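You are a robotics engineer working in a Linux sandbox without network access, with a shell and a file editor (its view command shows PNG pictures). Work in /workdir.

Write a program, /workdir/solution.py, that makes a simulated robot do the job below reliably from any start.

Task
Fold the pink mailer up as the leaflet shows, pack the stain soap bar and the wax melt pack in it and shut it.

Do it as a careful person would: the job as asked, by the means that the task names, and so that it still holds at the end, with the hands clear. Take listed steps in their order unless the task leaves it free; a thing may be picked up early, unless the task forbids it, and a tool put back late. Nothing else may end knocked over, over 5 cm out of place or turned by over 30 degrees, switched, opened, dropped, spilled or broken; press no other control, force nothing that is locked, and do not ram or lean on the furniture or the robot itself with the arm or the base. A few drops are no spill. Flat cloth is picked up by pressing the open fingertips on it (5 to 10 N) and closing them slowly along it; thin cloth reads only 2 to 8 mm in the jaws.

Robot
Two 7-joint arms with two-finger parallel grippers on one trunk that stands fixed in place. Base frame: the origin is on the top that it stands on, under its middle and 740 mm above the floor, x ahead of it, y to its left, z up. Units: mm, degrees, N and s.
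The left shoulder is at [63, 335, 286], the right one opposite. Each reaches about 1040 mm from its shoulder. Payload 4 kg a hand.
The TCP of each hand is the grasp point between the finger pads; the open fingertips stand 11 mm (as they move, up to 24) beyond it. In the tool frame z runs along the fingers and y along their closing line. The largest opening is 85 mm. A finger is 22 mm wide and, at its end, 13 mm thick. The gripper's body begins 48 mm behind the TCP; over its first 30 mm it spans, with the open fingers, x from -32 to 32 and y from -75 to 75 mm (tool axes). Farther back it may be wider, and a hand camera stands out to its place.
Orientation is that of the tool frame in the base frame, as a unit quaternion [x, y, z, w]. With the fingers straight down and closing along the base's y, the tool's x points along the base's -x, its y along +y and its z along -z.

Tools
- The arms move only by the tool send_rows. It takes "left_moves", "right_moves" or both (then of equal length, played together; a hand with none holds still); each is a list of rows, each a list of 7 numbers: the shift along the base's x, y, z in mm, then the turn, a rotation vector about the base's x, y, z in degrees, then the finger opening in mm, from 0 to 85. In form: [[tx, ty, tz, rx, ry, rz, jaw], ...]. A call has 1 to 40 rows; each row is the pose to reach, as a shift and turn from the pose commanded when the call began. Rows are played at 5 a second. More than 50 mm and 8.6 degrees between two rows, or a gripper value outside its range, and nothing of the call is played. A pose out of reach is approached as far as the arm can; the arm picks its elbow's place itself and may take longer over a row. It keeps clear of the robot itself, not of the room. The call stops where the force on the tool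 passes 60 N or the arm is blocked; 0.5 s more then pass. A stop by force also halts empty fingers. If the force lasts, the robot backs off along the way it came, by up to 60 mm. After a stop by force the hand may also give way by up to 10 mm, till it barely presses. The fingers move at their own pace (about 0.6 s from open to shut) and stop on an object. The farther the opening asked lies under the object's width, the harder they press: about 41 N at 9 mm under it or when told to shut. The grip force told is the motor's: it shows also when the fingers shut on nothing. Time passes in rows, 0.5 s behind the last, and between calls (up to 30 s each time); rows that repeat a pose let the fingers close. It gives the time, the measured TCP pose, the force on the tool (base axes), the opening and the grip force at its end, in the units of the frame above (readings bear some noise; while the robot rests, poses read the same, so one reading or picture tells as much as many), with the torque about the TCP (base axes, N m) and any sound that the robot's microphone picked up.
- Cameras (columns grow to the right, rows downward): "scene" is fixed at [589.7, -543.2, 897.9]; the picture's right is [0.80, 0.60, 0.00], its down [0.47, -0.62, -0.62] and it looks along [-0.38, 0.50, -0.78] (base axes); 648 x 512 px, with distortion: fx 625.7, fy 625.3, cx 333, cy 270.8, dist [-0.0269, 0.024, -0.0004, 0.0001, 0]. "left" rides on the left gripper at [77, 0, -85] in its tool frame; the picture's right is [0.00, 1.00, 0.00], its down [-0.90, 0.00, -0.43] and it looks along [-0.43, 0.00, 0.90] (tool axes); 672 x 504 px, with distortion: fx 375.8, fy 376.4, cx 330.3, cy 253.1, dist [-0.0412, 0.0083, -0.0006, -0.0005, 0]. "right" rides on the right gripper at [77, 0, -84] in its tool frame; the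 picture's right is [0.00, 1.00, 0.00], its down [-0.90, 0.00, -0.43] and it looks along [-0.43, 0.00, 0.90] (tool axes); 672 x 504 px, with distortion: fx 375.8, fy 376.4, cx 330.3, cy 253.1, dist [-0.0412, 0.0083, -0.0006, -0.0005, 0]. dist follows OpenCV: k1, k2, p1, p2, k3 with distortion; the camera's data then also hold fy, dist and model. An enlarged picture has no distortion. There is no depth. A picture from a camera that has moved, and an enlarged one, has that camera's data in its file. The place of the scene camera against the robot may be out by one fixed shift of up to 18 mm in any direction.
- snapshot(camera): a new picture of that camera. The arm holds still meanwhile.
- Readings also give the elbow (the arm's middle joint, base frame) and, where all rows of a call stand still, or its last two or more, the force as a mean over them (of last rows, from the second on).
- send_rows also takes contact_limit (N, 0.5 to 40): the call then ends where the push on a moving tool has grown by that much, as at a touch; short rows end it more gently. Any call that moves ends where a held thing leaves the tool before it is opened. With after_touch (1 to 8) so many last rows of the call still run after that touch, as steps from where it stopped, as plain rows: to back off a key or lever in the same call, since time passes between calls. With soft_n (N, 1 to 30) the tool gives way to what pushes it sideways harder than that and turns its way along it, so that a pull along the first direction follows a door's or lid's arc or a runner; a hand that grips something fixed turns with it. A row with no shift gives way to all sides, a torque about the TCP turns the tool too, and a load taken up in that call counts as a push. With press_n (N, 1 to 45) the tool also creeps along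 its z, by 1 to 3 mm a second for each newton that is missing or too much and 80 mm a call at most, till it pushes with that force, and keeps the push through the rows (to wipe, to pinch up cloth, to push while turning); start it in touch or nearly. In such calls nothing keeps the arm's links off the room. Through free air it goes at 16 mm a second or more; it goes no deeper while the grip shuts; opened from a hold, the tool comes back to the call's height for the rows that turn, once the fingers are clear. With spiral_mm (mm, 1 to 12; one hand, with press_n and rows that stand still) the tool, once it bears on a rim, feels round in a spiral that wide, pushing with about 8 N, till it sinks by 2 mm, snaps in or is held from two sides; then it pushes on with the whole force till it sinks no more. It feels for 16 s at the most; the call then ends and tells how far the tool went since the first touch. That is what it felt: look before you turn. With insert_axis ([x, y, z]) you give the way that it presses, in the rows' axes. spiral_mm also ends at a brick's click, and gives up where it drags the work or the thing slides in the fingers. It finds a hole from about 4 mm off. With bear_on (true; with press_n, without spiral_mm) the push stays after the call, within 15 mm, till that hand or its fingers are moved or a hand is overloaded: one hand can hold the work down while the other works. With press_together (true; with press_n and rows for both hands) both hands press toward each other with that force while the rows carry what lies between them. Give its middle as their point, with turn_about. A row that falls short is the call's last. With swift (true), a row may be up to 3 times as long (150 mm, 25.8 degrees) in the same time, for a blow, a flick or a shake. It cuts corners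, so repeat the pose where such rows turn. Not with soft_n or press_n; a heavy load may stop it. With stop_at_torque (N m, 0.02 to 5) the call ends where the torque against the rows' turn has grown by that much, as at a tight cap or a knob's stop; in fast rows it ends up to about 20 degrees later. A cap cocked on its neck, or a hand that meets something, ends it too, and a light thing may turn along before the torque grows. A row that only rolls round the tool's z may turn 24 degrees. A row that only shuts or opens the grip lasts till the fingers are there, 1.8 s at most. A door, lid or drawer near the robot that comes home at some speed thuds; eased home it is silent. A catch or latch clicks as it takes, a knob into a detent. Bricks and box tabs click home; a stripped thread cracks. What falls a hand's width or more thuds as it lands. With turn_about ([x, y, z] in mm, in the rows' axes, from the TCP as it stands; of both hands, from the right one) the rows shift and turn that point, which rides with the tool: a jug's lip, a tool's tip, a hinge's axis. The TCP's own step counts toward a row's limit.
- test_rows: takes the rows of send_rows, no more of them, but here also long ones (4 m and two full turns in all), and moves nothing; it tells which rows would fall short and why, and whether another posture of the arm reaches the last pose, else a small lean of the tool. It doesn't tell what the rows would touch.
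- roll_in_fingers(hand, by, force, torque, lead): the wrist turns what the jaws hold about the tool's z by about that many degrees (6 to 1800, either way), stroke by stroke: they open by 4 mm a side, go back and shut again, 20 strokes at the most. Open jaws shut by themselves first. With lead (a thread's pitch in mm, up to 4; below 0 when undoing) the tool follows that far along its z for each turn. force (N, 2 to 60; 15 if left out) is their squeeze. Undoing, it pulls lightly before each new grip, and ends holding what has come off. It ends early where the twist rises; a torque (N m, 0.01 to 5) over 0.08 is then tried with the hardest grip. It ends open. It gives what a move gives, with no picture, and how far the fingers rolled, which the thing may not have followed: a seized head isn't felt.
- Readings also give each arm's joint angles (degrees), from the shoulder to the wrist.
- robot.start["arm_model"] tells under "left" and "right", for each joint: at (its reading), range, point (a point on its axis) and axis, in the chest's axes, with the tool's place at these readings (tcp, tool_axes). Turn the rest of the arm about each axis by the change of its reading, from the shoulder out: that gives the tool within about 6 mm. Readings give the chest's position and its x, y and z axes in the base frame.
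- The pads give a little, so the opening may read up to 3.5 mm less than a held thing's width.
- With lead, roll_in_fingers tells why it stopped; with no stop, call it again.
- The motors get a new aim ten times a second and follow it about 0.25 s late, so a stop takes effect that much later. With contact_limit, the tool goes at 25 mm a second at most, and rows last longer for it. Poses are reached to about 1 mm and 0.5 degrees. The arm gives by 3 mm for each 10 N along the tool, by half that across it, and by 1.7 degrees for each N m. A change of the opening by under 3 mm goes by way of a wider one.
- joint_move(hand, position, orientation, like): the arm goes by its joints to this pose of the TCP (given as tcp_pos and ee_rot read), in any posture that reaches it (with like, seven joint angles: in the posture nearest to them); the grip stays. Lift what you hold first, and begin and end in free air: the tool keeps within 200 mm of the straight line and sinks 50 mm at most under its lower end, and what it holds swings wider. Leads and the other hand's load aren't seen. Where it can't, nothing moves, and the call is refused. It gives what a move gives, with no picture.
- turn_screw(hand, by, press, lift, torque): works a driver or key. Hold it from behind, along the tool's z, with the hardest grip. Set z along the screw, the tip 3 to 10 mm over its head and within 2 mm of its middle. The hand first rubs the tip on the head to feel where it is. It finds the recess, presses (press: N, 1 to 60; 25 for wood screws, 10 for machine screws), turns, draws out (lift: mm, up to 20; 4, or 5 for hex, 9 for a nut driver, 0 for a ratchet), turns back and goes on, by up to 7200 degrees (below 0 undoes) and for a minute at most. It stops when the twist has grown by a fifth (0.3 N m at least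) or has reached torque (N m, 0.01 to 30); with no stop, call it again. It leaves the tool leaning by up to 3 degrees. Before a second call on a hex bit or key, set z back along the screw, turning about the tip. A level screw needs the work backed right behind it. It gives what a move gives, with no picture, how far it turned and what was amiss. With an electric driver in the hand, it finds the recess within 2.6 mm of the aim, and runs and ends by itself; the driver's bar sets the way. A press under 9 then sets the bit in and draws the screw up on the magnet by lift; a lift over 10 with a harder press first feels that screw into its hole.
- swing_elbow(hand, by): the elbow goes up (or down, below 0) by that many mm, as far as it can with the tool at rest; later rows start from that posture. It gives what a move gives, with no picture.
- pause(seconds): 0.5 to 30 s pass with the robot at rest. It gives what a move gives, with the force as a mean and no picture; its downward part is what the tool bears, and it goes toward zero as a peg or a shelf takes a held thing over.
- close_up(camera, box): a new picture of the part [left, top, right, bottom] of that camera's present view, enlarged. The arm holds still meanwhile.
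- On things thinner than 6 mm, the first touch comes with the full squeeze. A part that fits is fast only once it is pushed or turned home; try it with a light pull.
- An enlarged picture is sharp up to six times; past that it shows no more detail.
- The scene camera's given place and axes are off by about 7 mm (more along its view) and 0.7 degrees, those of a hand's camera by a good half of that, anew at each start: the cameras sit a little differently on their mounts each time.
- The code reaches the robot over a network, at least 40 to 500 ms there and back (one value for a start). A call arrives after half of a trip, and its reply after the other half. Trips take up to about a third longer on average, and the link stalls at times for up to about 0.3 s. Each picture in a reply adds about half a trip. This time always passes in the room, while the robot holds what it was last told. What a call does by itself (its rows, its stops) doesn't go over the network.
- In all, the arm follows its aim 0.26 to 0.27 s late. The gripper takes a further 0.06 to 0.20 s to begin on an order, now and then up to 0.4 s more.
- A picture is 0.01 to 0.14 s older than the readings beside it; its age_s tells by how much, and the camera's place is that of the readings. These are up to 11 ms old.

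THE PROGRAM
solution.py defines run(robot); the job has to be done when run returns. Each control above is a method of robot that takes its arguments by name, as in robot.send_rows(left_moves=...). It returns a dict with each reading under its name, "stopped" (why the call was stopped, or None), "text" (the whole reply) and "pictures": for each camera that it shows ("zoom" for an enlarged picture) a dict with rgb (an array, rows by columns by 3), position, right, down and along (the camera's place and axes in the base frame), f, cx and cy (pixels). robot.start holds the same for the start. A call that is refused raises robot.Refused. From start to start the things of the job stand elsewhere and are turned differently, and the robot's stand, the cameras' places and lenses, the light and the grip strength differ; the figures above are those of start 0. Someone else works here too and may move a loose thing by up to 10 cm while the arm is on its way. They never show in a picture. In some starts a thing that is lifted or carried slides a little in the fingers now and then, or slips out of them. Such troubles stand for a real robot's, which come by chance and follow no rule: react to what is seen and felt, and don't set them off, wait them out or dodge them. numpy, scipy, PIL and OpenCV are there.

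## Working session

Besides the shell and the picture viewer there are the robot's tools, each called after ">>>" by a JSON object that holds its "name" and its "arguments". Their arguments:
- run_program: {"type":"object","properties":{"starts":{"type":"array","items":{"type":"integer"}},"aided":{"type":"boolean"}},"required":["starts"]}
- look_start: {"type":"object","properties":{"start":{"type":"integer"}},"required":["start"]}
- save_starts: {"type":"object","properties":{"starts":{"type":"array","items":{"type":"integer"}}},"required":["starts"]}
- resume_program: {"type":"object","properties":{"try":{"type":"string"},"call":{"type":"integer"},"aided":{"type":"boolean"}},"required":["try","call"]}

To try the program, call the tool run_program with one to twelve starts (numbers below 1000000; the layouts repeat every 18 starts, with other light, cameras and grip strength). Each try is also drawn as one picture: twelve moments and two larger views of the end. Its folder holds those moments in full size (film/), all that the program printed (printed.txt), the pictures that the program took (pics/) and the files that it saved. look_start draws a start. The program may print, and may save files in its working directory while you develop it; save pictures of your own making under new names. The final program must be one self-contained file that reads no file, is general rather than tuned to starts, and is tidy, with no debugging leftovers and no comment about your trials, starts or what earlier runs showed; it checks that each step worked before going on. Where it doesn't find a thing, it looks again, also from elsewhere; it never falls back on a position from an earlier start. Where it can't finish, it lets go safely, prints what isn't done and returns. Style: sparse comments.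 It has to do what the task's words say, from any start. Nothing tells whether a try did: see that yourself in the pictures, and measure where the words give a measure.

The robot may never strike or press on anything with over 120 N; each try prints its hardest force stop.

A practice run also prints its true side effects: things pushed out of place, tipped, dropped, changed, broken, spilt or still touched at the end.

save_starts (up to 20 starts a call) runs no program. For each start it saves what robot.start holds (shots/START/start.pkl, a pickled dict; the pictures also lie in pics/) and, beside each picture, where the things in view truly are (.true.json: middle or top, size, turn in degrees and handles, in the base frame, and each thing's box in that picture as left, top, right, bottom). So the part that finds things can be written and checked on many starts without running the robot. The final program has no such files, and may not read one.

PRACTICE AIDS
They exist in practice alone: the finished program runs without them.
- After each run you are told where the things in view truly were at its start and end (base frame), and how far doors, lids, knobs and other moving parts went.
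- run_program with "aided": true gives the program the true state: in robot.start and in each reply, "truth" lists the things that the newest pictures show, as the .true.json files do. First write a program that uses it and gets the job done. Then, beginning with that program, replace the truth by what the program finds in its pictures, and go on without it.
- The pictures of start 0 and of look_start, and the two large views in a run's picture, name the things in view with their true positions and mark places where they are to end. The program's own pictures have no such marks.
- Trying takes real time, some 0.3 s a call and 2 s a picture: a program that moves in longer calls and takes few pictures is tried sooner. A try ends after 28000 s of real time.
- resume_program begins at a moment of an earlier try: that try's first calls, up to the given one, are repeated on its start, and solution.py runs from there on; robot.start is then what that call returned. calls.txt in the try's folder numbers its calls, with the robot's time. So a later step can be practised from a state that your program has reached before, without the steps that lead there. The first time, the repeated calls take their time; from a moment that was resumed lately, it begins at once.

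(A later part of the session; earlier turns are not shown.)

```bash
cd /workdir; cat src/x_aided.py; cat src/w_dbg.py; cat dev/model.py; cat dev/fake.py
```

```text
class Mailer:
    frame = None
    folds = {}


def leeway(hand, pose):
    w = wrist(hand, pose); d = np.linalg.norm(w); q5, q6, q7 = posture(hand, pose)[4:]
    c, r = hand_balls(pose)
    posts = min((np.hypot(*(c[:, :2] - p).T) - r - k).min() for p, k in (((0, 0), 25), (SHOULDER[hand][:2], 50)))
    line = SHOULDER[hand][:2] + np.linspace(0, 1, 12)[:, None] * w[:2]
    return min(d - NEAREST, FARTHEST - d, 2 * (172 - abs(q7)), 3 * (116 - abs(q6)), posts, np.hypot(*line.T).min() - 85)


def gap(a, b):
    (c1, r1), (c2, r2) = hand_balls(a), hand_balls(b)
    return (np.linalg.norm(c1[:, None] - c2, axis=-1) - r1[:, None] - r2).min()


class Job:
    def __init__(self, robot):
        self.arms, self.mailer = Dbg(robot), Mailer()
        self.left, self.right = self.hands = [Hand(name, self.arms, self.mailer) for name in HANDS]
        self.left.other, self.right.other = self.right, self.left

    def look(self, name, hand=None, at=LOOKOUT, height=100):
        if hand: hand.travel(at, height); self.untwist(hand) and hand.travel(at, height)
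        g = self.arms
        pics = {c: g.snap(c) for c in (["left", "right", "scene"] if DATA else ["scene"])}
        pickle.dump({"pics": pics, "truth": g.truth, "poses": {h: g.pose(h) for h in HANDS}, "q": {h: g.state[h + "_joint angles"] for h in HANDS}, "elbow": {h: g.state[h + "_elbow"] for h in HANDS}}, open(f"look_{g.calls:03d}_{name}.pkl", "wb"))
        self.mailer.frame = g.status(name)
        self.mailer.folds = {**self.mailer.folds, **g.angles()}

    def untwist(self, hand):
        n = self.arms.calls; q = self.arms.state[hand.name + "_joint angles"]; self.arms.untwist(hand.name)
        if self.arms.calls > n: self.arms.say("UNTWIST", hand.name, q, self.arms.state[hand.name + "_joint angles"]); return True

    def carry(self, hand, goal):
        F, grip = self.mailer.frame, hand.aim
        dyaw = wrap(goal.yaw - F.yaw)
        n = int(np.ceil(max(abs(dyaw) / 5, np.linalg.norm(goal.origin - F.origin) / 15, 1)))
        path = [Frame(*(F.origin + (goal.origin - F.origin) * t)[:2], F.yaw + dyaw * t).place(grip, hand.side) for t in np.linspace(0, 1, n + 1)[1:]]
        self.arms.go({hand.name: path}, step=40)
        self.mailer.frame = goal

    def front(self):
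        self.look("start")
        F, plans = self.mailer.frame, []
        for hand, u, heading, hu, hh, lean in product(self.hands, (30, 60), (-90,), (0, 30, 60), (0, 45, 90), ((10, 8), (18, 5), (10, 14))):
            hold, at = tip(hu, 25, 3, hh, lean), front_edge(u, heading)
            poses = [hand.world(at(*p)) for p in ((70, 0), (-16, 26))]
            score = min(leeway(hand.other.name, hand.other.world(hold)), gap(poses[1], hand.other.world(hold)), *[leeway(hand.name, p) for p in poses])
            plans.append((min(score, 20) - (u + hu) / 10 - lean[1] / 2, score, hand, hold, at, (u, hu, hh, lean)))
        _, score, hand, hold, at, info = max(plans, key=lambda p: p[0])
        self.arms.say("plan", hand.name, score, info)
        self.arms.travel({h.name: h.world(tip(200, 0, 200, -90)) if leeway(h.name, h.world(tip(200, 0, 200, -90))) > 0 else tip(330, 250 * h.side, 200, 0) for h in self.hands}, 300)
        for h in self.hands: self.untwist(h)
        self.look("flat")
        hand.other.bear(hold, 35, 150, (0, -8))
        bend_up(hand, at, 62, 16, 150, (16, 19))
        hand.other.lift(60)
        self.look("front")
        hand = self.left if F.origin[1] < 130 else self.right
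        self.arms.travel({hand.other.name: tip(330, 260 * hand.other.side, 150, 0, (0, 8 * hand.other.side))}, 150)
        pinch_wall(hand, front_pinch(180), 100)
        self.look("pinched")
        self.lead = hand

    def back(self):
        hand = self.lead
        self.carry(hand, Frame(370, 52 * hand.side, 90))
        self.look("p1")
        tilt_floor(hand)
        self.carry(hand, WORK)
        self.look("work", hand.other)
        hand.other.bear(STRIP_HOLD, 38, 120)
        hand.grip(85)
        hand.move(raised(hand.aim, 70))
        self.look("released", hand)
        overbend_back(hand, self.mailer.folds.get("B", 58))
        overbend_front(hand)
        self.look("overbent", hand)

    def ears(self):
        hand = self.lead
        fold_ears(hand)
        hand.bear(STRIP_HOLD, 38)
        hand.other.lift()
        self.look("ears1", hand.other)
        fold_ears(hand.other)
        self.look("ears2", hand.other)

    def side1(self):
        hand = self.lead
        hand.other.bear(FLOOR_HOLD, 35, pull=(-6, 0))
        hand.lift()
        self.look("held1", hand)
        crease_side(hand)
        hand.other.lift(90)
        self.look("creased1")
        clamp_walls(hand.other)
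        self.look("clamped")
        free_side(hand)
        require(roll_side(hand) or roll_side(hand), "no click")
        self.look("rolled1")
        seat_side(hand)
        hand.other.lift(50)
        self.look("seated1", hand.other)

    def side2(self):
        hand = self.lead.other
        flatten_ears(hand)
        hand.other.lift(30)
        hand.other.bear(tip(40, 5, 3, -90, (2, -22)), 35, 85, (-6, 0))
        self.look("held2", hand)
        crease_side(hand)
        free_side(hand)
        hand.other.lift(30)
        self.look("creased2")
        hand.other.bear(wall_top(0, 68), 25, 85)
        require(roll_side(hand) or roll_side(hand), "no click")
        self.look("rolled2")
        seat_side(hand)
        for h in self.hands: h.lift(60)
        self.arms.travel({h.name: h.world(LOOKOUT) for h in self.hands}, 100)
        self.look("tray")

    def pack(self):
        g = self.arms
        for name in ("stain soap bar", "wax melt pack"):
            for _ in range(3):
                try: self.pack1(name); break
                except Failed as e:
                    g.say("RETRY", e); g.go({h: [opened(raised(g.aim[h], 60), 78)] for h in HANDS}); self.look("slipped")

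    def pack1(self, name):
            g = self.arms
            t = g.thing(name); plans = []
            for hand, way, lean in product(self.hands, (0, 180), range(10, 36, 5)):
                pose = Frame(*t["centre"][:2], t["yaw"] + way).place(tip(0, 0, 9, 0, (lean, 0), 50))
                plans.append((min(leeway(hand.name, opened(pose, 78)), 30) - abs(lean - 20) / 3 + 30 * (hand.side * t["centre"][1] > 0), hand, pose, lean))
            score, hand, pose, lean = max(plans, key=lambda p: p[0]); g.say("grasp", name, hand.name, score, lean)
            lean = min(lean, 25)
            beside = tip(250, -30, 100, -90, (0, -lean), 50)
            hand.travel(opened(beside, 78), 110)
            g.travel({hand.name: opened(raised(pose, 40), 78)}, 90)
            self.look("over")
            g.go({hand.name: [opened(pose, 78)]}, step=15)
            hand.grip(0)
            hand.move(raised(hand.aim, 40), carrying=True)
            hand.travel(opened(beside, 0), 70, carrying=True)
            u = 30 * (1 if name[0] == "s" else -1) * hand.side
            at = lambda z: opened(tip(u, 2, z, -90, (0, -lean), 50), 0)
            hand.move(at(105), at(30), carrying=True)
            hand.move(at(14), step=6)
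            hand.grip(58)
            hand.move(raised(hand.aim, 100), beside)
            self.look("packed", hand)
            t = g.thing(name)
            if t: g.say(name, self.mailer.frame.local(t["centre"]).round(), t["yaw"], t["tilt"])

    def lid(self):
        hold = tip(95, -35, 68, -90, (8, -30))
        self.right.bear(hold, 25)
        self.look("wing1")
        fold_wing(self.left)
        self.left.move(tip(190, -40, 200, -90, (6, -10)))
        self.right.lift(50)
        self.look("wing1done")
        self.left.bear(hold, 25)
        self.right.move(tip(200, -40, 180, -90, (6, -10)))
        self.look("wing2")
        fold_wing(self.right)
        fold_flap(self.right)
        self.left.lift(50)
        self.left.move(tip(190, -50, 120, -90, (8, -20)))
        self.look("flap")

    def shut(self):
        tuck_wings(self.hands)
        self.look("wingsin")
        tuck_flap(self.right)
        self.arms.travel({h.name: h.world(tip(200, -20, 160, -90, (10, -10))) for h in self.hands}, 160)
        self.arms.call("pause", seconds=5)
        self.look("shut")


WORK = Frame(295, 0, 90)
DATA = True
STAGES = "front back ears side1 side2 pack lid shut"


def run(robot):
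    job = Job(robot); job.lead = job.left
    try:
        for stage in STAGES.split():
            job.arms.say("######", stage, job.arms.calls)
            if job.mailer.frame is None and stage != "front": job.look("resume")
            getattr(job, stage)()
    except Failed as e:
        job.arms.say("FAILED", e); print("FAILED", stage, e); job.look("failed")
    except Exception:
        import traceback; job.arms.say(traceback.format_exc()); print("CRASH", traceback.format_exc()[-200:])
import pickle
from PIL import Image


def project(pic, P):
    d = np.asarray(P, float) - pic["position"]
    z = d @ pic["along"]; x = d @ pic["right"] / z; y = d @ pic["down"] / z
    k = pic.get("dist")
    if k is not None:
        r2 = x * x + y * y; g = 1 + k[0] * r2 + k[1] * r2 * r2 + k[4] * r2 ** 3
        x, y = x * g + 2 * k[2] * x * y + k[3] * (r2 + 2 * x * x), y * g + k[2] * (r2 + 2 * y * y) + 2 * k[3] * x * y
    return np.stack([pic["f"] * x + pic["cx"], pic.get("fy", pic["f"]) * y + pic["cy"]], -1)


SHORT = {"front wall": "F", "back wall": "B", "left front ear": "lfe", "right front ear": "rfe", "left back ear": "lbe", "right back ear": "rbe",
         "left outer wall": "lo", "right outer wall": "ro", "left wall top": "lt", "right wall top": "rt", "left inner wall": "li", "right inner wall": "ri",
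         "left lid wing": "lw", "right lid wing": "rw", "lid": "L", "tuck flap": "T"}


class Dbg(Arms):
    def __init__(s, robot):
        s.log = open("log.txt", "w"); s.calls = 0; s.truth = robot.start.get("truth"); s.scene = robot.start["pictures"].get("scene") if "pictures" in robot.start else None
        s.last = {}; s.F = None
        super().__init__(robot)
    def say(s, *a):
        print(*a, file=s.log); s.log.flush()
    def call(s, name, **kw):
        r = super().call(name, **kw)
        if name != "test_rows": s.calls += 1
        if "truth" in r: s.truth = r["truth"]
        s.reply = r
        for l in r.get('text','').split('\n'):
            if re.search('heard', l): s.say('   SOUND', s.calls, l)
        return r
    def go(s, paths, **kw):
        t = super().go(paths, **kw); r = s.state
        F = s.frame() if s.truth else Frame(0, 0, 0)
        for h, p in paths.items():
            pos, R, _ = s.pose(h); tp = F.local(pos + R[:, 2] * tip_depth(s.pose(h)[2]))
            s.say(f"#{s.calls} t{r['clock']:.0f} {h[0]} tip{tp.round().astype(int).tolist()} e{((pos - p[-1][0]) @ F.axes).round(1).tolist()} F{(s.force(h) @ F.axes).round(1).tolist()} w{r[h+'_grip_width']} q{[round(a) for a in r[h+'_joint angles']]}".replace(", ", ","), s.changes())
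        extra = [l[:170] for l in r["text"].split("\n") if not l.startswith(("left_", "right_", "clock", "chest", "stops so far", "heard")) and "joints allow" not in l and l.strip()]
        if extra: s.say("   ", extra)
        return t
    def angles(s):
        return {SHORT.get(t["name"][12:], t["name"][12:]): t["now"] for t in s.truth or [] if "now" in t}
    def changes(s):
        a = s.angles(); c = {k: v for k, v in a.items() if abs(v - s.last.get(k, 0)) > 1.5}; s.last.update(c)
        return " ".join(f"{k}={v:.0f}" for k, v in c.items())
    def thing(s, name):
        return next((t for t in s.truth if t["name"] == name), None)
    def frame(s):
        t = {x["name"].replace("pink mailer ", ""): x for x in s.truth}
        if "pink mailer" not in t: return s.F or Frame(0, 0, 0)
        known = {"front wall": (0, -59), "back wall": (0, 59), "left outer wall": (-98, 0), "right outer wall": (98, 0)}
        c, yaw = np.array([*t["pink mailer"]["centre"][:2], 0.0]), t["pink mailer"]["yaw"]
        ax = [bearing(t[n]["axis"]) + d for n, d in (("back wall", 0), ("front wall", 180), ("left outer wall", -90), ("right outer wall", 90)) if n in t]
        if ax: yaw = yaw + 0.5 * np.mean(wrap(np.array(ax) - yaw))
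        cs = [c] + [np.array([*t[n]["pivot"][:2], 0]) - rotz(yaw) @ np.array([*k, 0]) for n, k in known.items() if n in t]
        s.F = Frame(*np.mean(cs, 0)[:2], yaw)
        return s.F
    def snap(s, cam, name=None, box=None):
        r = s.call("snapshot", camera=cam) if box is None else s.call("close_up", camera=cam, box=[int(b) for b in box])
        pic = r["pictures"][cam if box is None else "zoom"]
        if cam == "scene" and box is None: s.scene = pic
        if name:
            pickle.dump({"pic": pic, "truth": r.get("truth"), "r": {k: v for k, v in s.state.items() if k != "pictures"}}, open(name + ".pkl", "wb"))
            Image.fromarray(pic["rgb"]).save(name + ".png")
        return pic
    def show(s, name=None, cam="scene", half=280):
        if cam == "scene" and name:
            if s.scene is None or not s.thing("pink mailer"): s.snap("scene")
            c = s.frame().origin
            q = project(s.scene, c + [0, 0, 80]); k = s.scene["f"] / np.linalg.norm(s.scene["position"] - c) * half
            s.snap("scene", name, [max(0, q[0] - k), max(0, q[1] - k * .79), min(647, q[0] + k), min(511, q[1] + k * .79)])
        elif name: s.snap(cam, name)
        return s.status(name)
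    def st(s):
        if s.truth: s.snap('scene'); return s.status()
    def status(s, name=""):
        F = s.frame()
        s.say("  ==", name, f"#{s.calls}", " ".join(f"{k}={v:.0f}" for k, v in sorted(s.angles().items()) if abs(v) > 2.5), F.origin[:2].round(1).tolist(), round(F.yaw, 1), "tilt", (s.thing("pink mailer") or {}).get("tilt"))
        return F
"""Offline model: hand boxes vs card panels."""
import numpy as np
exec(open('/workdir/dev/core.py').read())
def mirror(P): return [(-u, v) for u, v in P]
def flipv(P): return [(u, -v) for u, v in P]
EAR = [(94.6, 62), (149, 62), (149, 102), (125, 116), (94.6, 117.5)]
WING = [(87.5, 124), (110, 135), (125, 151), (140, 170), (140, 211), (87.5, 229)]
PAN = {"floor": (None, None, None, [(-98, -59), (98, -59), (98, 59), (-98, 59)]),
       "F": ("floor", (0, -59), (-1, 0), [(-94.6, -59), (94.6, -59), (94.6, -121), (-94.6, -121)]),
       "B": ("floor", (0, 59), (1, 0), [(-94.6, 59), (94.6, 59), (94.6, 121), (-94.6, 121)]),
       "L": ("B", (0, 121), (1, 0), [(-87.5, 121), (87.5, 121), (87.5, 236), (-87.5, 236)]),
       "T": ("L", (0, 236), (1, 0), [(-82, 236), (82, 236), (82, 275), (76, 288), (64, 293), (-64, 293), (-76, 288), (-82, 275)])}
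for n, s in (("r", 1), ("l", -1)):
    m = (lambda P: P) if s > 0 else mirror
    PAN[n + "fe"] = ("F", (94.6 * s, 0), (0, -s), m(flipv(EAR)))
    PAN[n + "be"] = ("B", (94.6 * s, 0), (0, -s), m(EAR))
    PAN[n + "w"] = ("L", (87.5 * s, 0), (0, -s), m(WING))
    PAN[n + "o"] = ("floor", (98 * s, 0), (0, -s), m([(98, -60), (161, -60), (161, 60), (98, 60)]))
    PAN[n + "t"] = (n + "o", (161 * s, 0), (0, -s), m([(161, -58), (168, -58), (168, 58), (161, 58)]))
    PAN[n + "i"] = (n + "t", (168 * s, 0), (0, -s), m([(168, -56), (228, -53), (228, 53), (168, 56)]))
def transforms(ang):
    T = {}
    for n, (par, p, ax, _) in PAN.items():
        if par is None: T[n] = (np.eye(3), np.array([0, 0, 1.5])); continue
        R0, t0 = T[par]; R = turn(np.array([*ax, 0.0]) * ang.get(n, 0)); p = np.array([*p, 0.0])
        T[n] = (R0 @ R, R0 @ (p - R @ p) + t0)
    return T
def corners(ang):
    T = transforms(ang)
    return {n: np.c_[np.array(PAN[n][3], float), np.zeros(len(PAN[n][3]))] @ T[n][0].T + T[n][1] for n in PAN}
def poly_dist(Q, P):
    P = np.array(P, float); A, B = P, np.roll(P, -1, 0); E = B - A
    D = Q[:, None, :2] - A; t = np.clip((D * E).sum(-1) / (E * E).sum(-1), 0, 1)
    d = np.linalg.norm(D - t[..., None] * E, axis=-1).min(1)
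    cr = E[:, 0] * D[..., 1] - E[:, 1] * D[..., 0]
    d[(cr >= 0).all(1) | (cr <= 0).all(1)] = 0
    return np.hypot(d, Q[:, 2]) - 1.5
def hand_boxes(j):
    d = tip_depth(j); B = {}
    for s, n in ((1, "+"), (-1, "-")):
        B["pad" + n] = ((-11, 11), (s * j / 2, s * (j / 2 + 13)), (d - 37, d))
        B["link" + n] = ((-13.5, 13.5), (s * j / 2, s * (j / 2 + 30)), (d - 57, d - 37))
        B["inner" + n] = ((-19.5, 19.5), (s * max(0, j / 2 - 12), s * (j / 2 + 14)), (d - 62, d - 42))
        B["knuckle" + n] = ((-15, 15), (s * 52, s * 75), (-93, -36))
    B["body"] = ((-32, 32), (-45, 45), (-125, -48))
    B["plug"] = ((-65, -32), (-20, 20), (-115, -77))
    B["cube"] = ((58, 97), (-14, 14), (-108, -66))
    B["white"] = ((40, 86), (-45, 45), (-150, -123))
    return B
_c = {}
def hand_points(j, step=5):
    key = (round(j), step)
    if key not in _c:
        P, N = [], []
        for n, b in hand_boxes(j).items():
            st = step if n[:3] in ("pad", "lin") else step * 1.6
            ax = [np.linspace(lo, hi, int(abs(hi - lo) / st) + 2) for lo, hi in b]
            I = np.stack(np.meshgrid(*[np.arange(len(a)) for a in ax], indexing="ij"), -1).reshape(-1, 3)
            I = I[((I == 0) | (I == [len(a) - 1 for a in ax])).any(1)]
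            P.append(np.stack([ax[k][I[:, k]] for k in range(3)], 1)); N += [n] * len(I)
        a, z = np.meshgrid(np.arange(0, 360, 12), np.arange(-330, -110, 10))
        P.append(np.c_[46 * cos(a.ravel()), 46 * sin(a.ravel()), z.ravel()]); N += ["wrist"] * a.size
        _c[key] = np.vstack(P), np.array(N)
    return _c[key]
def clear(pose, ang, only=None, skip=()):
    """pose in the box frame -> {panel: (distance, hand part, point)}"""
    p, R, j = pose; P, N = hand_points(j); W = P @ R.T + p; out = {}
    for n, (Rn, tn) in transforms(ang).items():
        if n in skip or only and n not in only: continue
        d = poly_dist((W - tn) @ Rn, PAN[n][3]); k = d.argmin(); out[n] = (d[k], N[k], W[k])
    k = W[:, 2].argmin(); out["table"] = (W[k, 2], N[k], W[k])
    return out
def reach(hand, F, pose):
    p, R = F.world(pose[0]), F.axes @ pose[1]
    return np.linalg.norm(wrist(hand, p, R)), posture(hand, p, R)
def report(hand, F, pose, ang, lim=12):
    c = clear(pose, ang); d, q = reach(hand, F, pose)
    return f"d{d:.0f} q{q[4:].round().astype(int).tolist()} " + " ".join(f"{n}:{v[0]:.0f}{v[1]}@z{v[2][2]:.0f}" for n, v in c.items() if v[0] < lim and n not in ("floor", "ro", "rt", "ri", "lo", "lt", "li") or v[0] < 2)
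def interp(poses, step=8):
    out = [(0, poses[0])]
    for i, ((p0, R0, j0), (p1, R1, j1)) in enumerate(zip(poses, poses[1:])):
        tw = turn_of(R1 @ R0.T); n = int(max(np.linalg.norm(p1 - p0) / step, np.linalg.norm(tw) / 6, abs(j1 - j0) / 12, 1))
        out += [(i + k / n, (p0 + (p1 - p0) * k / n, turn(tw * k / n) @ R0, j0 + (j1 - j0) * k / n)) for k in range(1, n + 1)]
    return out
def children(n): return [n] + [c for k, v in PAN.items() if v[0] == n for c in children(k)]
def sim(hand, F, poses, ang, moving=None, lim=14, skip=()):
    """prints per way point the pushed angle and the least clearances since the one before"""
    ang = dict(ang); worst = {}; dmin = 999; mine = children(moving) if moving else []
    for t, pose in interp(poses):
        touch = ""
        for _ in range(60 if moving else 0):
            k, v = min(((k, v) for k, v in clear(pose, ang, only=mine).items() if k != "table"), key=lambda x: x[1][0])
            if v[0] > 0.5: break
            ang[moving] = ang.get(moving, 0) + 1.5; touch = f"{k}/{v[1]}@{v[2].round().astype(int).tolist()}"
        for k, v in clear(pose, ang, skip=mine + list(skip)).items():
            flat = k == "table" or abs(transforms(ang)[k][0][2, 2]) > .99 and transforms(ang)[k][1][2] < 5
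            if v[0] < min(worst.get(k, (lim,))[0], (2 if v[1][:3] == "pad" else 8) if flat else lim): worst[k] = v
        d, q = reach(hand, F, pose); dmin = min(dmin, d)
        if abs(t - round(t)) < 1e-6:
            print(int(round(t)), f"{ang.get(moving, 0):.0f}", touch, f"d{dmin:.0f} q{q[4:].round().astype(int).tolist()}", " ".join(f"{k}:{v[0]:.0f}{v[1]}" for k, v in worst.items()))
            worst = {}; dmin = 999
def tab(rows): return [TABLE.tip(r[:3], r[3], r[4:6], r[6] if len(r) > 6 else 0) for r in rows]
"""Dry run: a robot that follows its rows exactly. usage: fake.py START"""
import sys, os, pickle, json, glob, copy
os.makedirs('/tmp/fake', exist_ok=True); os.chdir('/tmp/fake')
for f in glob.glob('*.pkl'): os.remove(f)
exec(open('/workdir/solution.py').read())
class Fake:
    class Refused(Exception): pass
    def __init__(s, n):
        s.start = pickle.load(open(f'/workdir/shots/{n}/start.pkl', 'rb')); T = {}
        for f in glob.glob(f'/workdir/shots/{n}/pics/*.true.json'):
            d = json.load(open(f))
            for t in (d if isinstance(d, list) else d.get('things', d)):
                if 'now' not in t: T[t['name']] = t
        s.T = T; s.start['truth'] = list(T.values()) + [{'name': 'pink mailer back  x', 'now': 0}]; s.s = dict(s.start); s.n = 0; s.worst = []
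    def reply(s):
        s.s['stopped'] = None; s.s['text'] = 'heard: click'; return copy.copy(s.s)
    def send_rows(s, **kw):
        s.n += 1; P = {}
        for h in HANDS:
            rows = kw.get(h + '_moves')
            p, R = np.array(s.s[h + '_tcp_pos']), Rotation.from_quat(s.s[h + '_ee_rot']).as_matrix()
            if not rows: P[h] = [(p, R, s.s[h + '_grip_width'])] * 40; continue
            assert len(rows) <= 40
            a = np.array([[0] * 7] + rows); assert (np.linalg.norm(np.diff(a[:, :3], axis=0), axis=1) <= 50).all(); assert 0 <= a[:, 6].min() and a[:, 6].max() <= 85
            P[h] = [(p + r[:3], turn(r[3:6]) @ R, r[6]) for r in a[1:]]
            p, R, j = P[h][-1]
            s.s[h + '_tcp_pos'], s.s[h + '_ee_rot'], s.s[h + '_grip_width'] = p, Rotation.from_matrix(R).as_quat(), max(j, 3)
            s.s[h + '_joint angles'] = posture(h, P[h][-1]); s.s[h + '_wrist_force'] = [10, 10, 0]
            m = min(leeway(h, q) for q in P[h])
            if m < 0: q = min(P[h], key=lambda q: leeway(h, q)); print('call', s.n, h, 'leeway', round(m), 'd', round(np.linalg.norm(wrist(h, q))), np.round(posture(h, q)[4:]), sys._getframe(4).f_code.co_name, sys._getframe(5).f_code.co_name)
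        m = min(gap(a, b) for a, b in zip(P['left'], P['right']))
        if m < 5: print('call', s.n, 'gap', round(m), sys._getframe(4).f_code.co_name, sys._getframe(5).f_code.co_name)
        s.s['clock'] += 0.5 + 0.2 * max(len(kw.get(h + '_moves') or []) for h in HANDS)
        return s.reply()
    def snapshot(s, camera): return s.reply()
    def joint_move(s, **k): return s.reply()
    def pause(s, seconds): return s.reply()
_carry = Job.carry
def carry(self, hand, goal):
    _carry(self, hand, goal); t = R.T['pink mailer']; t['centre'] = [*goal.origin]; t['yaw'] = goal.yaw
Job.carry = carry
Dbg.angles = lambda s: {'B': 66}
class Ten(np.ndarray):
    def __matmul__(s, o): return 10.0
Hand.force = property(lambda s: np.array([0,0,10.]).view(Ten))
R = Fake(int(sys.argv[1])); run(R); print('calls', R.n, 'clock', round(R.s['clock']))
```

```bash
cd /workdir; cat src/y_exp.py; ls runs/072_start9 | head -60; ls shots/0 shots/0/pics; cat shots/1/pics/*scene*.true.json | head -80; cat lg.sh; ls dev pics
```

```text
def run(robot):
    job = Job(robot); g = job.arms
    job.look("start")
    hand = job.left; o = hand.other
    g.travel({h.name: h.world(tip(200, 0, 200, -90)) for h in job.hands}, 300)
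    for h in job.hands: job.untwist(h)
    for name, hold, force in (("v27", tip(0, 27, 3, 45, (18, 5)), 35), ("v27", tip(0, 27, 3, 45, (18, 5)), 35), ("v0", tip(0, 0, 3, 45, (18, 8)), 35), ("v0", tip(0, 0, 3, 45, (18, 8)), 28)):
        job.mailer.frame = g.st()
        try:
            o.bear(hold, force, 150, (0, -8))
            at = front_edge(60, -90)
            hand.travel(at(71, 14), 150); hand.move(at(71, -3), at(56, -3), step=6)
            for d, z in ((53, -4), (50, -4), (50, -2), (50, 0), (50, 2), (50, 4), (50, 6), (50, 8)):
                Arms.go(g, {hand.name: [hand.world(at(d, z))]}, step=6)
                g.say(name, d, z, "push", hand.force.round(), "give", (hand.pose[0] - hand.aim[0]).round(1), "holder", o.force.round(), (o.pose[0] - hold[0]).round(1), round(g.angles().get("F", -1), 1), (g.reply["stopped"] or "")[:30])
                if g.reply["stopped"]: break
            hand.move(at(71, 10))
        except (Failed, robot.Refused) as e: g.say("X", e)
        hand.other.lift(40)
    g.st()
calls.txt
film.png
log.txt
look_003_start.pkl
look_009_flat.pkl
look_024_front.pkl
look_030_pinched.pkl
look_034_p1.pkl
look_047_work.pkl
look_057_released.pkl
look_073_overbent.pkl
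look_090_ears1.pkl
look_102_ears2.pkl
look_111_held1.pkl
look_132_creased1.pkl
look_138_clamped.pkl
look_152_rolled1.pkl
look_161_seated1.pkl
look_176_held2.pkl
look_200_creased2.pkl
look_214_rolled2.pkl
look_224_tray.pkl
look_229_over.pkl
look_241_packed.pkl
look_246_over.pkl
look_258_packed.pkl
look_265_wing1.pkl
look_277_wing1done.pkl
look_285_wing2.pkl
look_305_flap.pkl
look_311_wingsin.pkl
look_330_shut.pkl
printed.txt
solution.py
shots/0:
pics
start.pkl

shots/0/pics:
000_left.json
000_left.png
000_left.true.json
000_right.json
000_right.png
000_right.true.json
000_scene.json
000_scene.png
000_scene.true.json
{"time_s": 0.0, "things": [{"name": "pink mailer", "centre": [183.0, -58.0, 2.0], "size": [196.0, 118.0, 3.0], "yaw": -138.0, "tilt": 0, "foot_top_z": [0.0, 3.0], "box": [267, 256, 353, 302]}, {"name": "stain soap bar", "centre": [220.0, -491.0, 10.0], "size": [85.0, 50.0, 19.0], "yaw": 170.0, "tilt": 0, "foot_top_z": [0.0, 19.0], "box": [382, 157, 407, 184]}, {"name": "pink mailer inside", "top": [185.0, -61.0, 3.0], "size": [152.0, 91.0], "yaw": -138.0}, {"name": "wax melt pack", "centre": [11.0, 214.0, 10.0], "size": [90.0, 50.0, 20.0], "yaw": -128.0, "tilt": 0, "foot_top_z": [0.0, 20.0], "box": [262, 392, 313, 430]}, {"name": "leaflet", "centre": [537.0, -120.0, 133.0], "size": [420.0, 193.0, 265.0], "yaw": -95.0, "tilt": 0, "foot_top_z": [0.0, 265.0], "box": [111, 67, 304, 261]}, {"name": "pink mailer tuck flap", "centre": [359.0, -256.0, 2.0], "handles": [[372.0, -271.0, 2.0]], "moves": "turns", "axis": [-0.75, -0.66, 0.0], "pivot": [340.0, -235.0, 2.0], "now": -0.0, "shut_open": [90.0, 0.0], "box": [277, 189, 339, 207]}, {"name": "pink mailer left back ear", "centre": [333.0, -44.0, 2.0], "handles": [[345.0, -27.0, 2.0]], "moves": "turns", "axis": [0.66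, -0.75, 0.0], "pivot": [314.0, -63.0, 2.0], "now": 0.0, "shut_open": [90.0, 0.0], "box": [248, 241, 271, 261]}, {"name": "pink mailer left lid wing", "centre": [385.0, -119.0, 2.0], "handles": [[410.0, -113.0, 2.0]], "moves": "turns", "axis": [0.66, -0.75, 0.0], "pivot": [366.0, -133.0, 2.0], "now": 0.0, "shut_open": [90.0, 0.0], "box": [254, 209, 275, 240]}, {"name": "pink mailer left wall top", "centre": [306.0, 52.0, 2.0], "moves": "turns", "axis": [0.66, -0.75, 0.0], "pivot": [303.0, 49.0, 2.0], "now": 0.0, "shut_open": [90.0, 0.0], "box": [237, 262, 243, 303]}, {"name": "pink mailer left outer wall", "centre": [280.0, 29.0, 2.0], "moves": "turns", "axis": [0.66, -0.75, 0.0], "pivot": [256.0, 8.0, 2.0], "now": -0.0, "shut_open": [90.0, 0.0], "box": [239, 260, 269, 304]}, {"name": "pink mailer left inner wall", "centre": [332.0, 75.0, 2.0], "handles": [[349.0, 90.0, 2.0]], "moves": "turns", "axis": [0.66, -0.75, 0.0], "pivot": [308.0, 54.0, 2.0], "now": 0.0, "shut_open": [90.0, 0.0], "box": [210, 263, 240, 303]}, {"name": "pink mailer back wall", "centre": [243.0, -126.0, 2.0], "moves": "turns", "axis": [-0.75, -0.66, 0.0], "pivot": [222.0, -102.0, 2.0], "now": -0.0, "shut_open": [90.0, 0.0], "box": [270, 236, 349, 261]}, {"name": "pink mailer lid", "centre": [302.0, -192.0, 2.0], "moves": "turns", "axis": [-0.75, -0.66, 0.0], "pivot": [264.0, -149.0, 2.0], "now": -0.0, "shut_open": [90.0, 0.0], "box": [273, 204, 344, 240]}, {"name": "pink mailer right lid wing", "centre": [220.0, -266.0, 2.0], "handles": [[211.0, -290.0, 2.0]], "moves": "turns", "axis": [-0.66, 0.75, 0.0], "pivot": [236.0, -248.0, 2.0], "now": 0.0, "shut_open": [90.0, 0.0], "box": [341, 205, 363, 236]}, {"name": "pink mailer left front ear", "centre": [214.0, 89.0, 2.0], "handles": [[232.0, 100.0, 2.0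]], "moves": "turns", "axis": [0.66, -0.75, 0.0], "pivot": [193.0, 74.0, 2.0], "now": -0.0, "shut_open": [90.0, 0.0], "box": [244, 303, 269, 325]}, {"name": "pink mailer front wall", "centre": [123.0, 10.0, 2.0], "moves": "turns", "axis": [0.75, 0.66, 0.0], "pivot": [144.0, -14.0, 2.0], "now": 0.0, "shut_open": [90.0, 0.0], "box": [268, 298, 338, 326]}]}#!/bin/bash
# lg.sh RUNGLOB [from-pattern] [n]
cd /workdir; D=$(ls -d runs/$1* | tail -1); echo $D
sed -n "/${2:-.}/,\$p" $D/log.txt | head -${3:-60} | sed -e "${Q:-s/ q\[[^]]*\]//}" -e 's/\.[0-9]\([],]\)/\1/g' -e 's/-0\([],]\)/0\1/g' -e 's/ e\[0,0,0\]//' -e 's/ F\[0,0,0\]//' -e 's/ tip/ /' | cut -c1-${W:-150}
dev:
base.py
core.py
dbg.py
e1.py
e10.py
e11.py
e12.py
e13.py
e14.py
e15.py
e16.py
e17.py
e18.py
e19.py
e2.py
e20.py
e21.py
e22.py
e23.py
e24.py
e25.py
e26.py
e27.py
e28.py
e29.py
e3.py
e30.py
e31.py
e32.py
e33.py
e34.py
e35.py
e36.py
e4.py
e5.py
e6.py
e7.py
e8.py
e9.py
fake.py
lib.py
maps.py
model.py
mont.py
notch.py
ops.py
ops2.py
ops_old.py
rect.py
sc10.py

pics:
g.png
lf.png
m.png
m0.png
m1.png
maps.png
rect.png
```

```bash
cd /workdir; python3 -c "
import pickle, numpy as np, cv2
ims=[]
for n in range(18):
    s=pickle.load(open(f'shots/{n}/start.pkl','rb'))
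    im=s['pictures']['scene']['rgb']
    print(n, im.shape, {k:(np.round(v,2).tolist() if k!='rgb' and not isinstance(v,str) else '') for k,v in s['pictures']['scene'].items() if k in ('position','along','f')}, np.round(s['left_tcp_pos']), np.round(s['right_tcp_pos']))
    im=cv2.resize(im,(486,384),interpolation=cv2.INTER_AREA).copy()
    cv2.putText(im,str(n),(5,25),0,0.9,(255,255,0),2)
    ims.append(im)
for k in range(2):
    M=np.vstack([np.hstack(ims[k*9+i*3:k*9+i*3+3]) for i in range(3)])
    cv2.imwrite(f'pics/sc{k}.png',M[...,::-1])
print(s['pictures']['scene'].keys())
"
```

```text
0 (512, 648, 3) {'position': [589.7, -543.2, 897.9], 'along': [-0.38, 0.5, -0.78], 'f': 625.7} [542. -29. 297.] [ 431. -530.  332.]
1 (512, 648, 3) {'position': [-241.9, 385.0, 872.9], 'along': [0.36, -0.47, -0.81], 'f': 456.1} [374. -37. 338.] [ 426. -460.  261.]
2 (512, 648, 3) {'position': [563.0, -592.0, 874.3], 'along': [-0.3, 0.71, -0.64], 'f': 694.1} [ 62. 676. 315.] [376.   3. 276.]
3 (512, 648, 3) {'position': [964.6, 969.2, 798.5], 'along': [-0.65, -0.55, -0.53], 'f': 694.1} [173. 661. 337.] [376.  20. 239.]
4 (512, 648, 3) {'position': [655.4, -440.1, 809.5], 'along': [-0.4, 0.54, -0.74], 'f': 545.2} [535. 432. 289.] [375. -30. 333.]
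5 (512, 648, 3) {'position': [581.9, -511.1, 714.6], 'along': [-0.44, 0.54, -0.72], 'f': 694.1} [427. 171. 326.] [ 506. -198.  233.]
6 (512, 648, 3) {'position': [438.0, -1322.6, 823.2], 'along': [-0.1, 0.82, -0.57], 'f': 694.1} [373. -50. 241.] [ 396. -486.  304.]
7 (512, 648, 3) {'position': [-232.0, -441.7, 811.5], 'along': [0.34, 0.61, -0.72], 'f': 548.1} [396. 486. 288.] [372.  57. 265.]
8 (512, 648, 3) {'position': [727.3, -664.3, 894.0], 'along': [-0.41, 0.68, -0.6], 'f': 694.1} [ 70. 806. 278.] [375.  31. 238.]
9 (512, 648, 3) {'position': [685.3, -379.8, 686.3], 'along': [-0.52, 0.5, -0.7], 'f': 561.4} [451. 304. 330.] [ 514. -178.  242.]
10 (512, 648, 3) {'position': [681.2, -453.9, 600.9], 'along': [-0.55, 0.62, -0.56], 'f': 564.1} [412. 472. 333.] [374.  38. 328.]
11 (512, 648, 3) {'position': [1089.8, 492.3, 743.7], 'along': [-0.65, -0.29, -0.7], 'f': 561.4} [440. 447. 338.] [376. -19. 314.]
12 (512, 648, 3) {'position': [598.7, 495.3, 642.2], 'along': [-0.46, -0.68, -0.58], 'f': 694.1} [372. -54. 235.] [ 488. -610.  240.]
13 (512, 648, 3) {'position': [651.1, 504.2, 683.2], 'along': [-0.51, -0.59, -0.63], 'f': 663.7} [542.  41. 338.] [ 467. -278.  232.]
14 (512, 648, 3) {'position': [1273.3, 248.5, 1109.2], 'along': [-0.61, -0.04, -0.79], 'f': 694.1} [457. 556. 329.] [376.  20. 239.]
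15 (512, 648, 3) {'position': [1453.8, -1699.3, 1447.7], 'along': [-0.54, 0.62, -0.56], 'f': 694.1} [537. -84. 289.] [  64. -801.  257.]
16 (512, 648, 3) {'position': [524.1, -643.1, 625.2], 'along': [-0.37, 0.73, -0.58], 'f': 616.6} [470. 274. 306.] [456. -61. 270.]
17 (512, 648, 3) {'position': [-402.5, 727.3, 1445.3], 'along': [0.36, -0.55, -0.76], 'f': 694.1} [543. -18. 314.] [ 517. -588.  242.]
dict_keys(['position', 'right', 'down', 'along', 'f', 'cx', 'cy', 'fy', 'dist', 'model', 'age_s', 'rgb'])
```

View /workdir/pics/sc0.png

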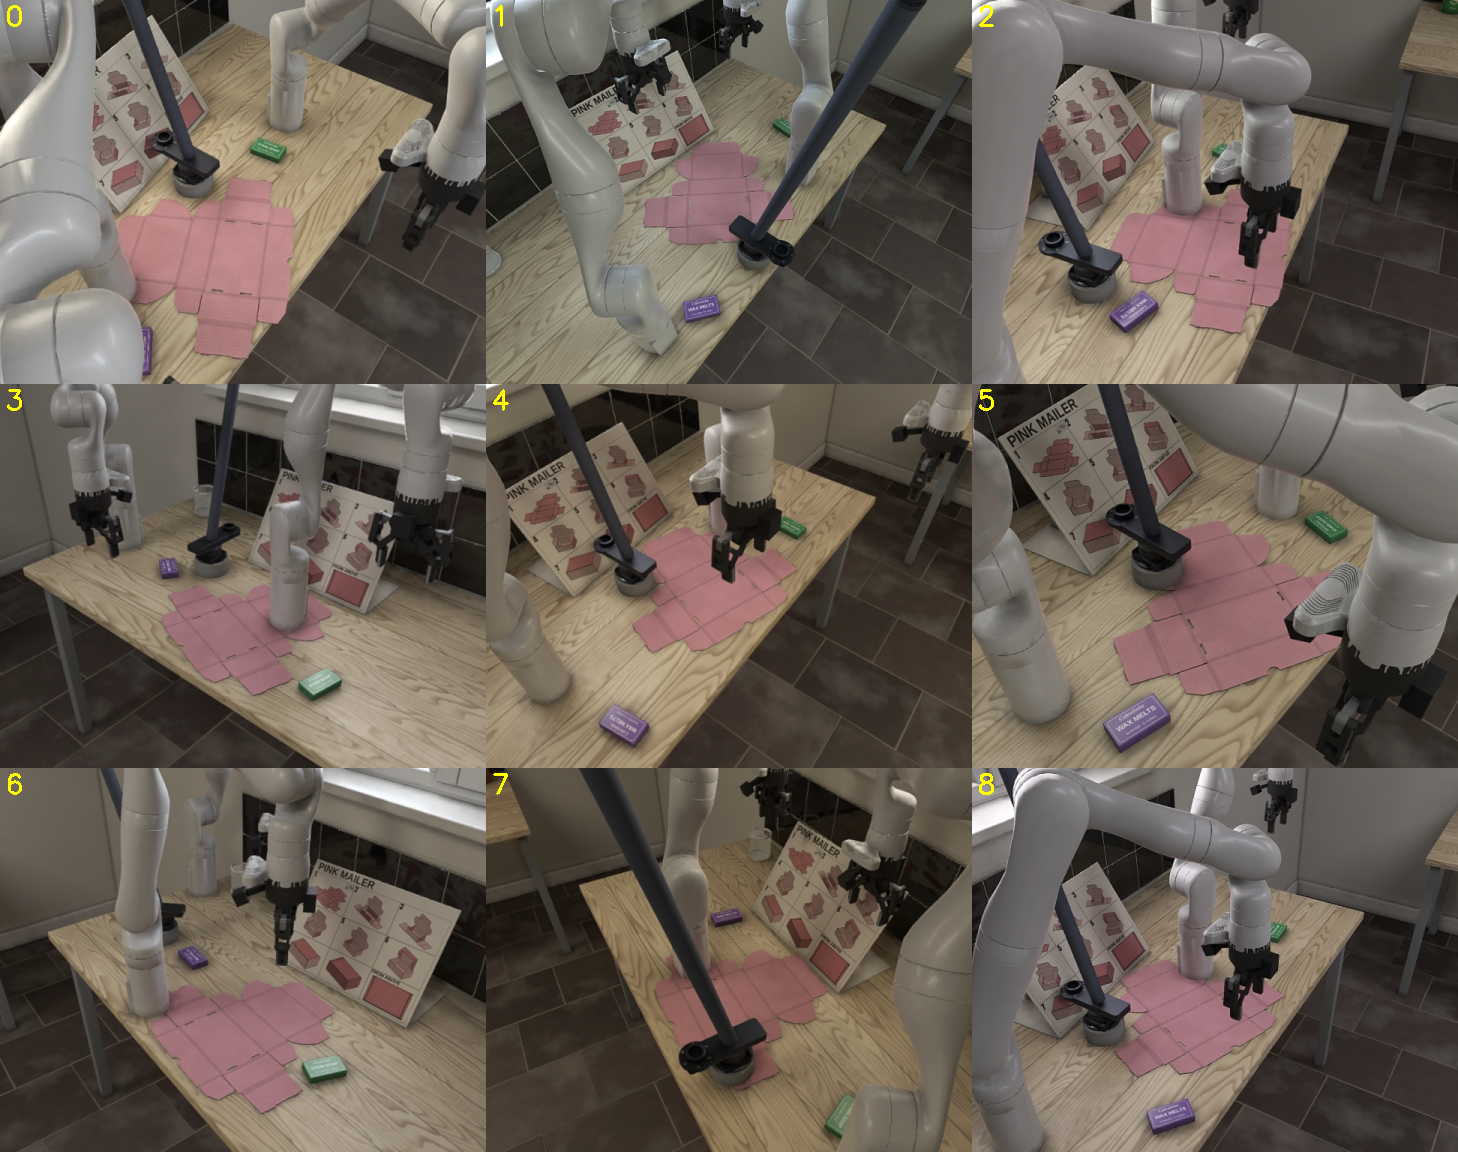

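View /workdir/pics/sc1.png

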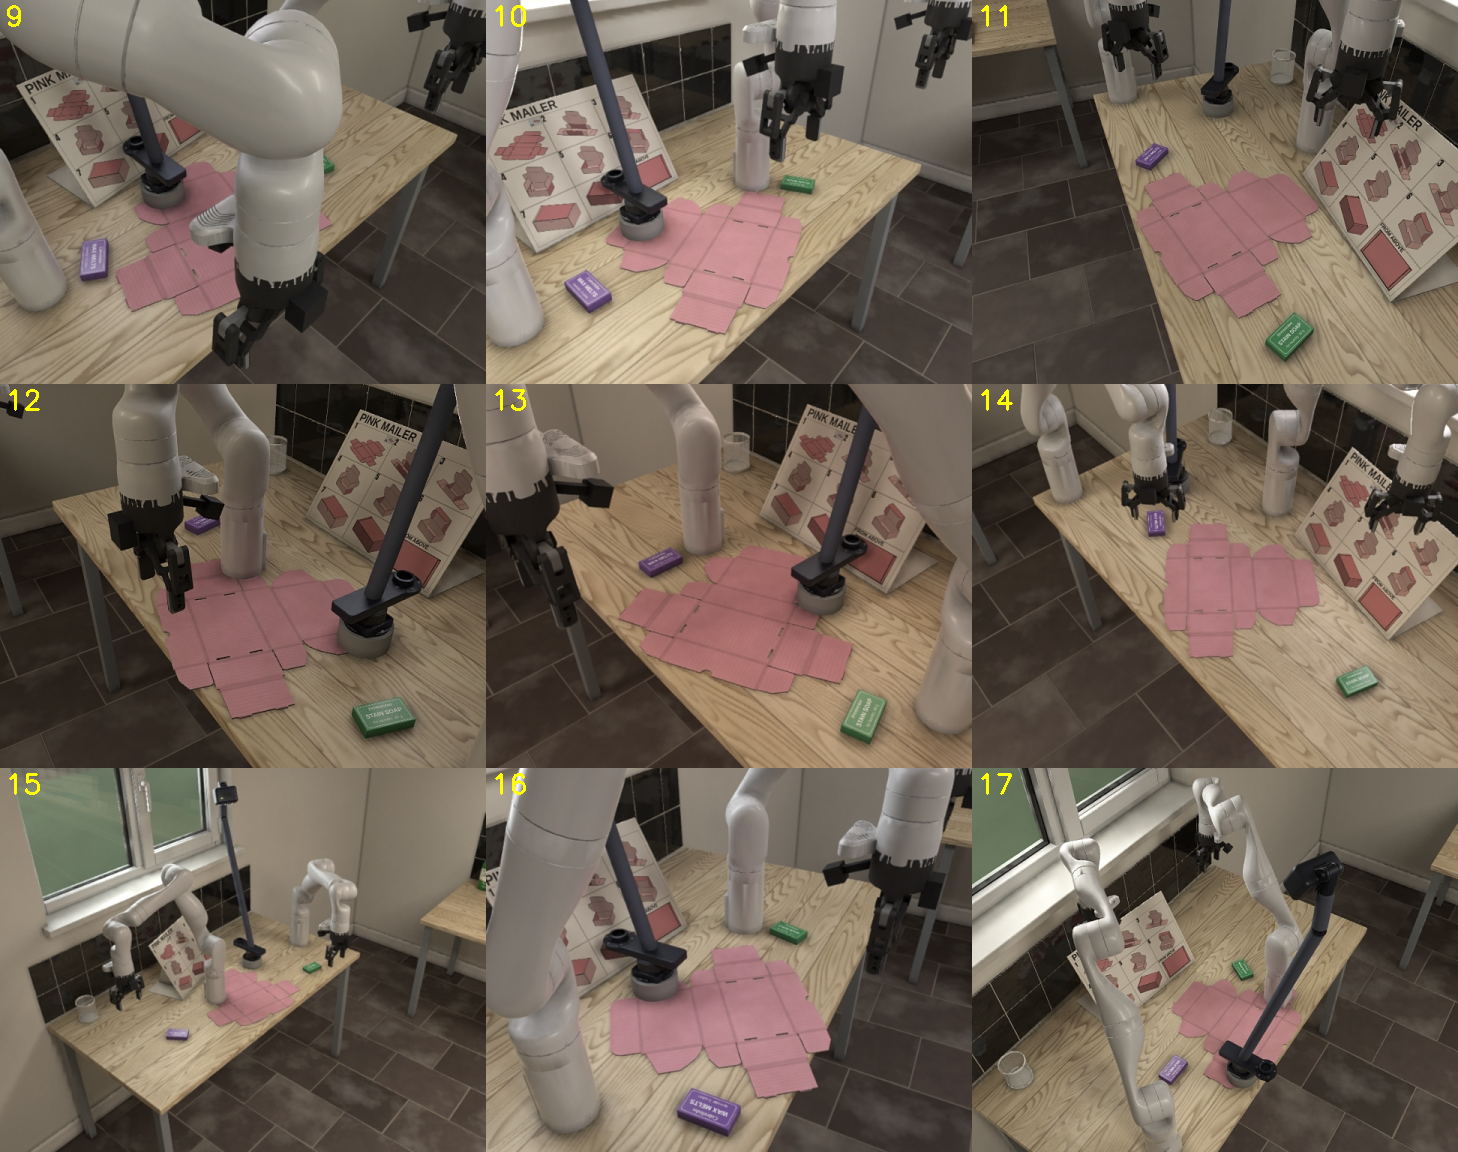

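View /workdir/pics/maps.png

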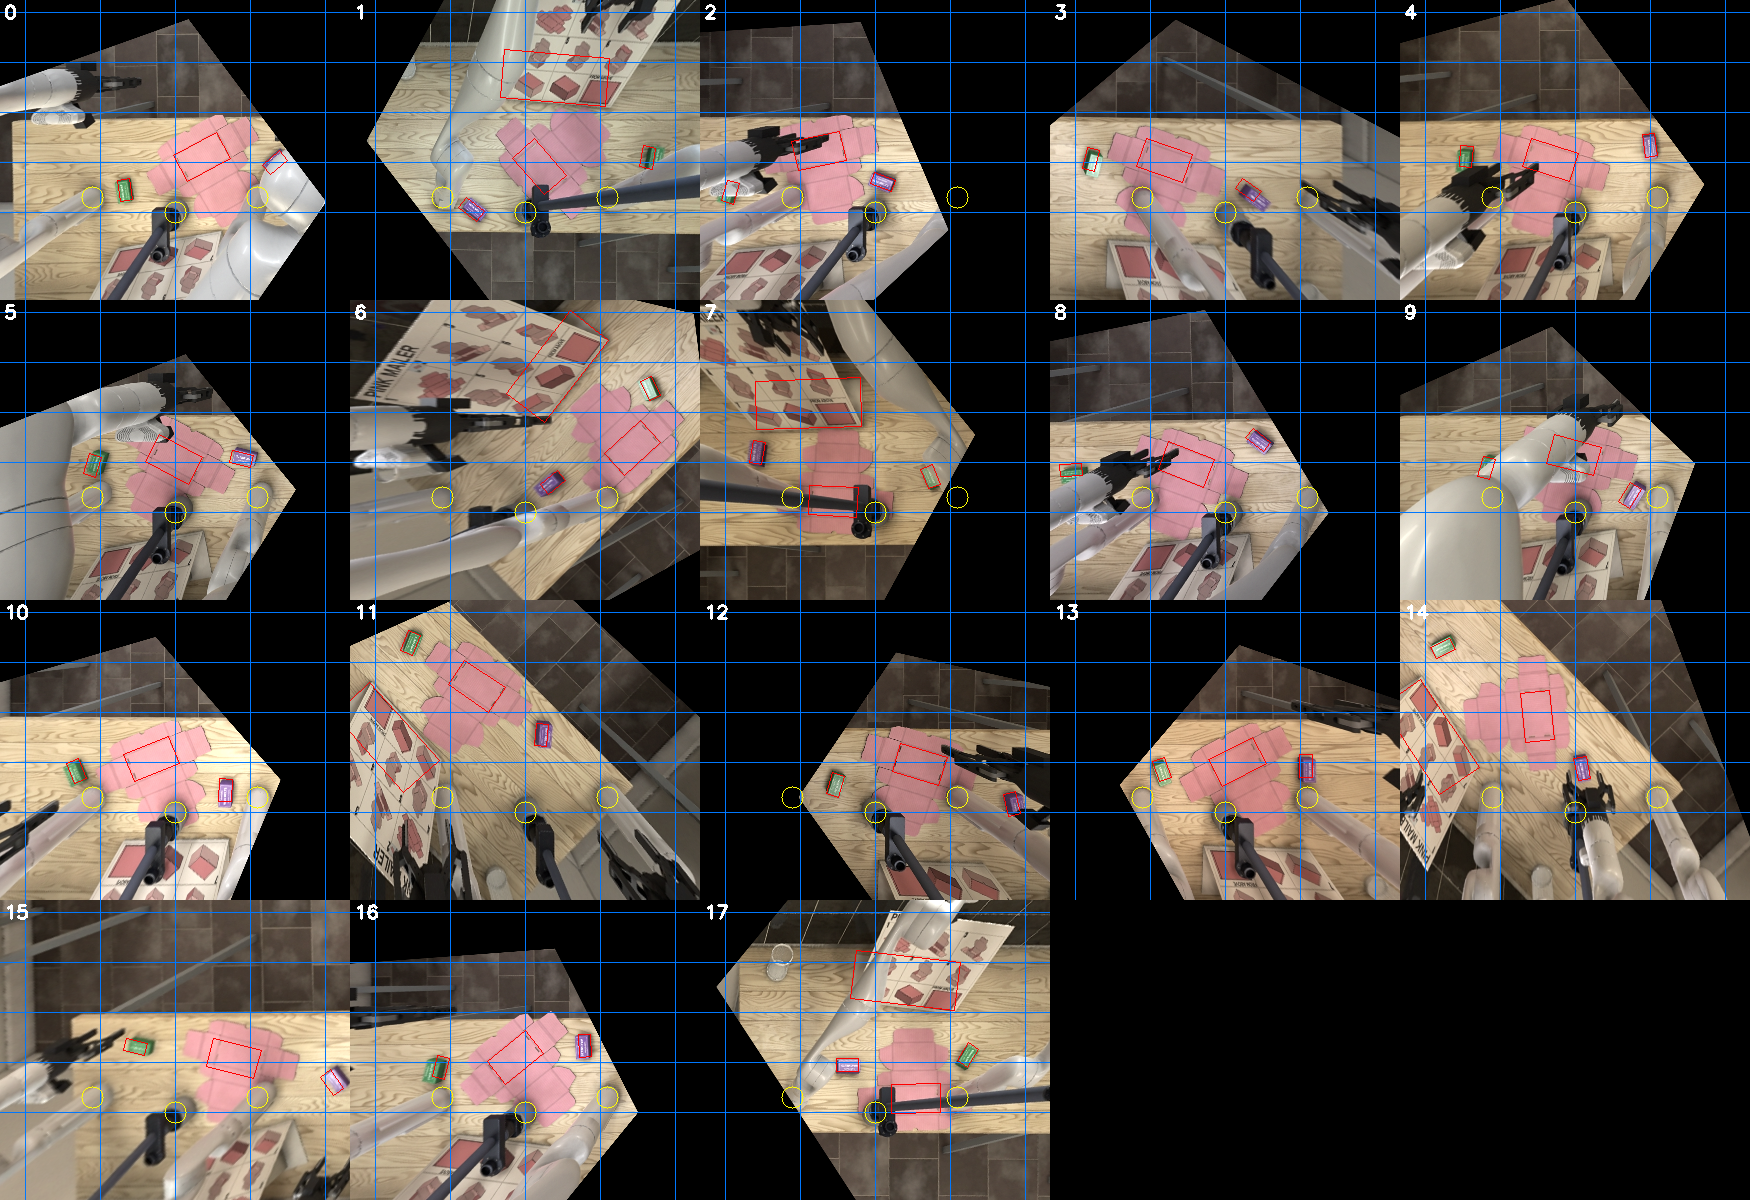

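```bash
cd /workdir; cat > dev/lookm.py <<'E'
import pickle, glob, sys, cv2, numpy as np
fs=sorted(glob.glob(sys.argv[1]+'/look_*.pkl'))
sel=fs[int(sys.argv[2]):int(sys.argv[3])]
rows=[]
for f in sel:
    d=pickle.load(open(f,'rb'))
    ims=[cv2.resize(d['pics'][c]['rgb'],(300,225),interpolation=cv2.INTER_AREA) for c in ('left','right','scene')]
    r=np.hstack(ims).copy(); cv2.putText(r,f.split('look_')[1][:-4],(3,16),0,0.55,(255,255,0),2); rows.append(r)
if len(rows)%2: rows.append(rows[0]*0)
h=len(rows)//2
cv2.imwrite('pics/m.png',np.hstack([np.vstack(rows[:h]),np.vstack(rows[h:])])[...,::-1])
E
python3 dev/lookm.py runs/072_start9 1 15; cp pics/m.png pics/m0.png;  python3 dev/lookm.py runs/072_start9 15 29
```

```text
(no output)
```

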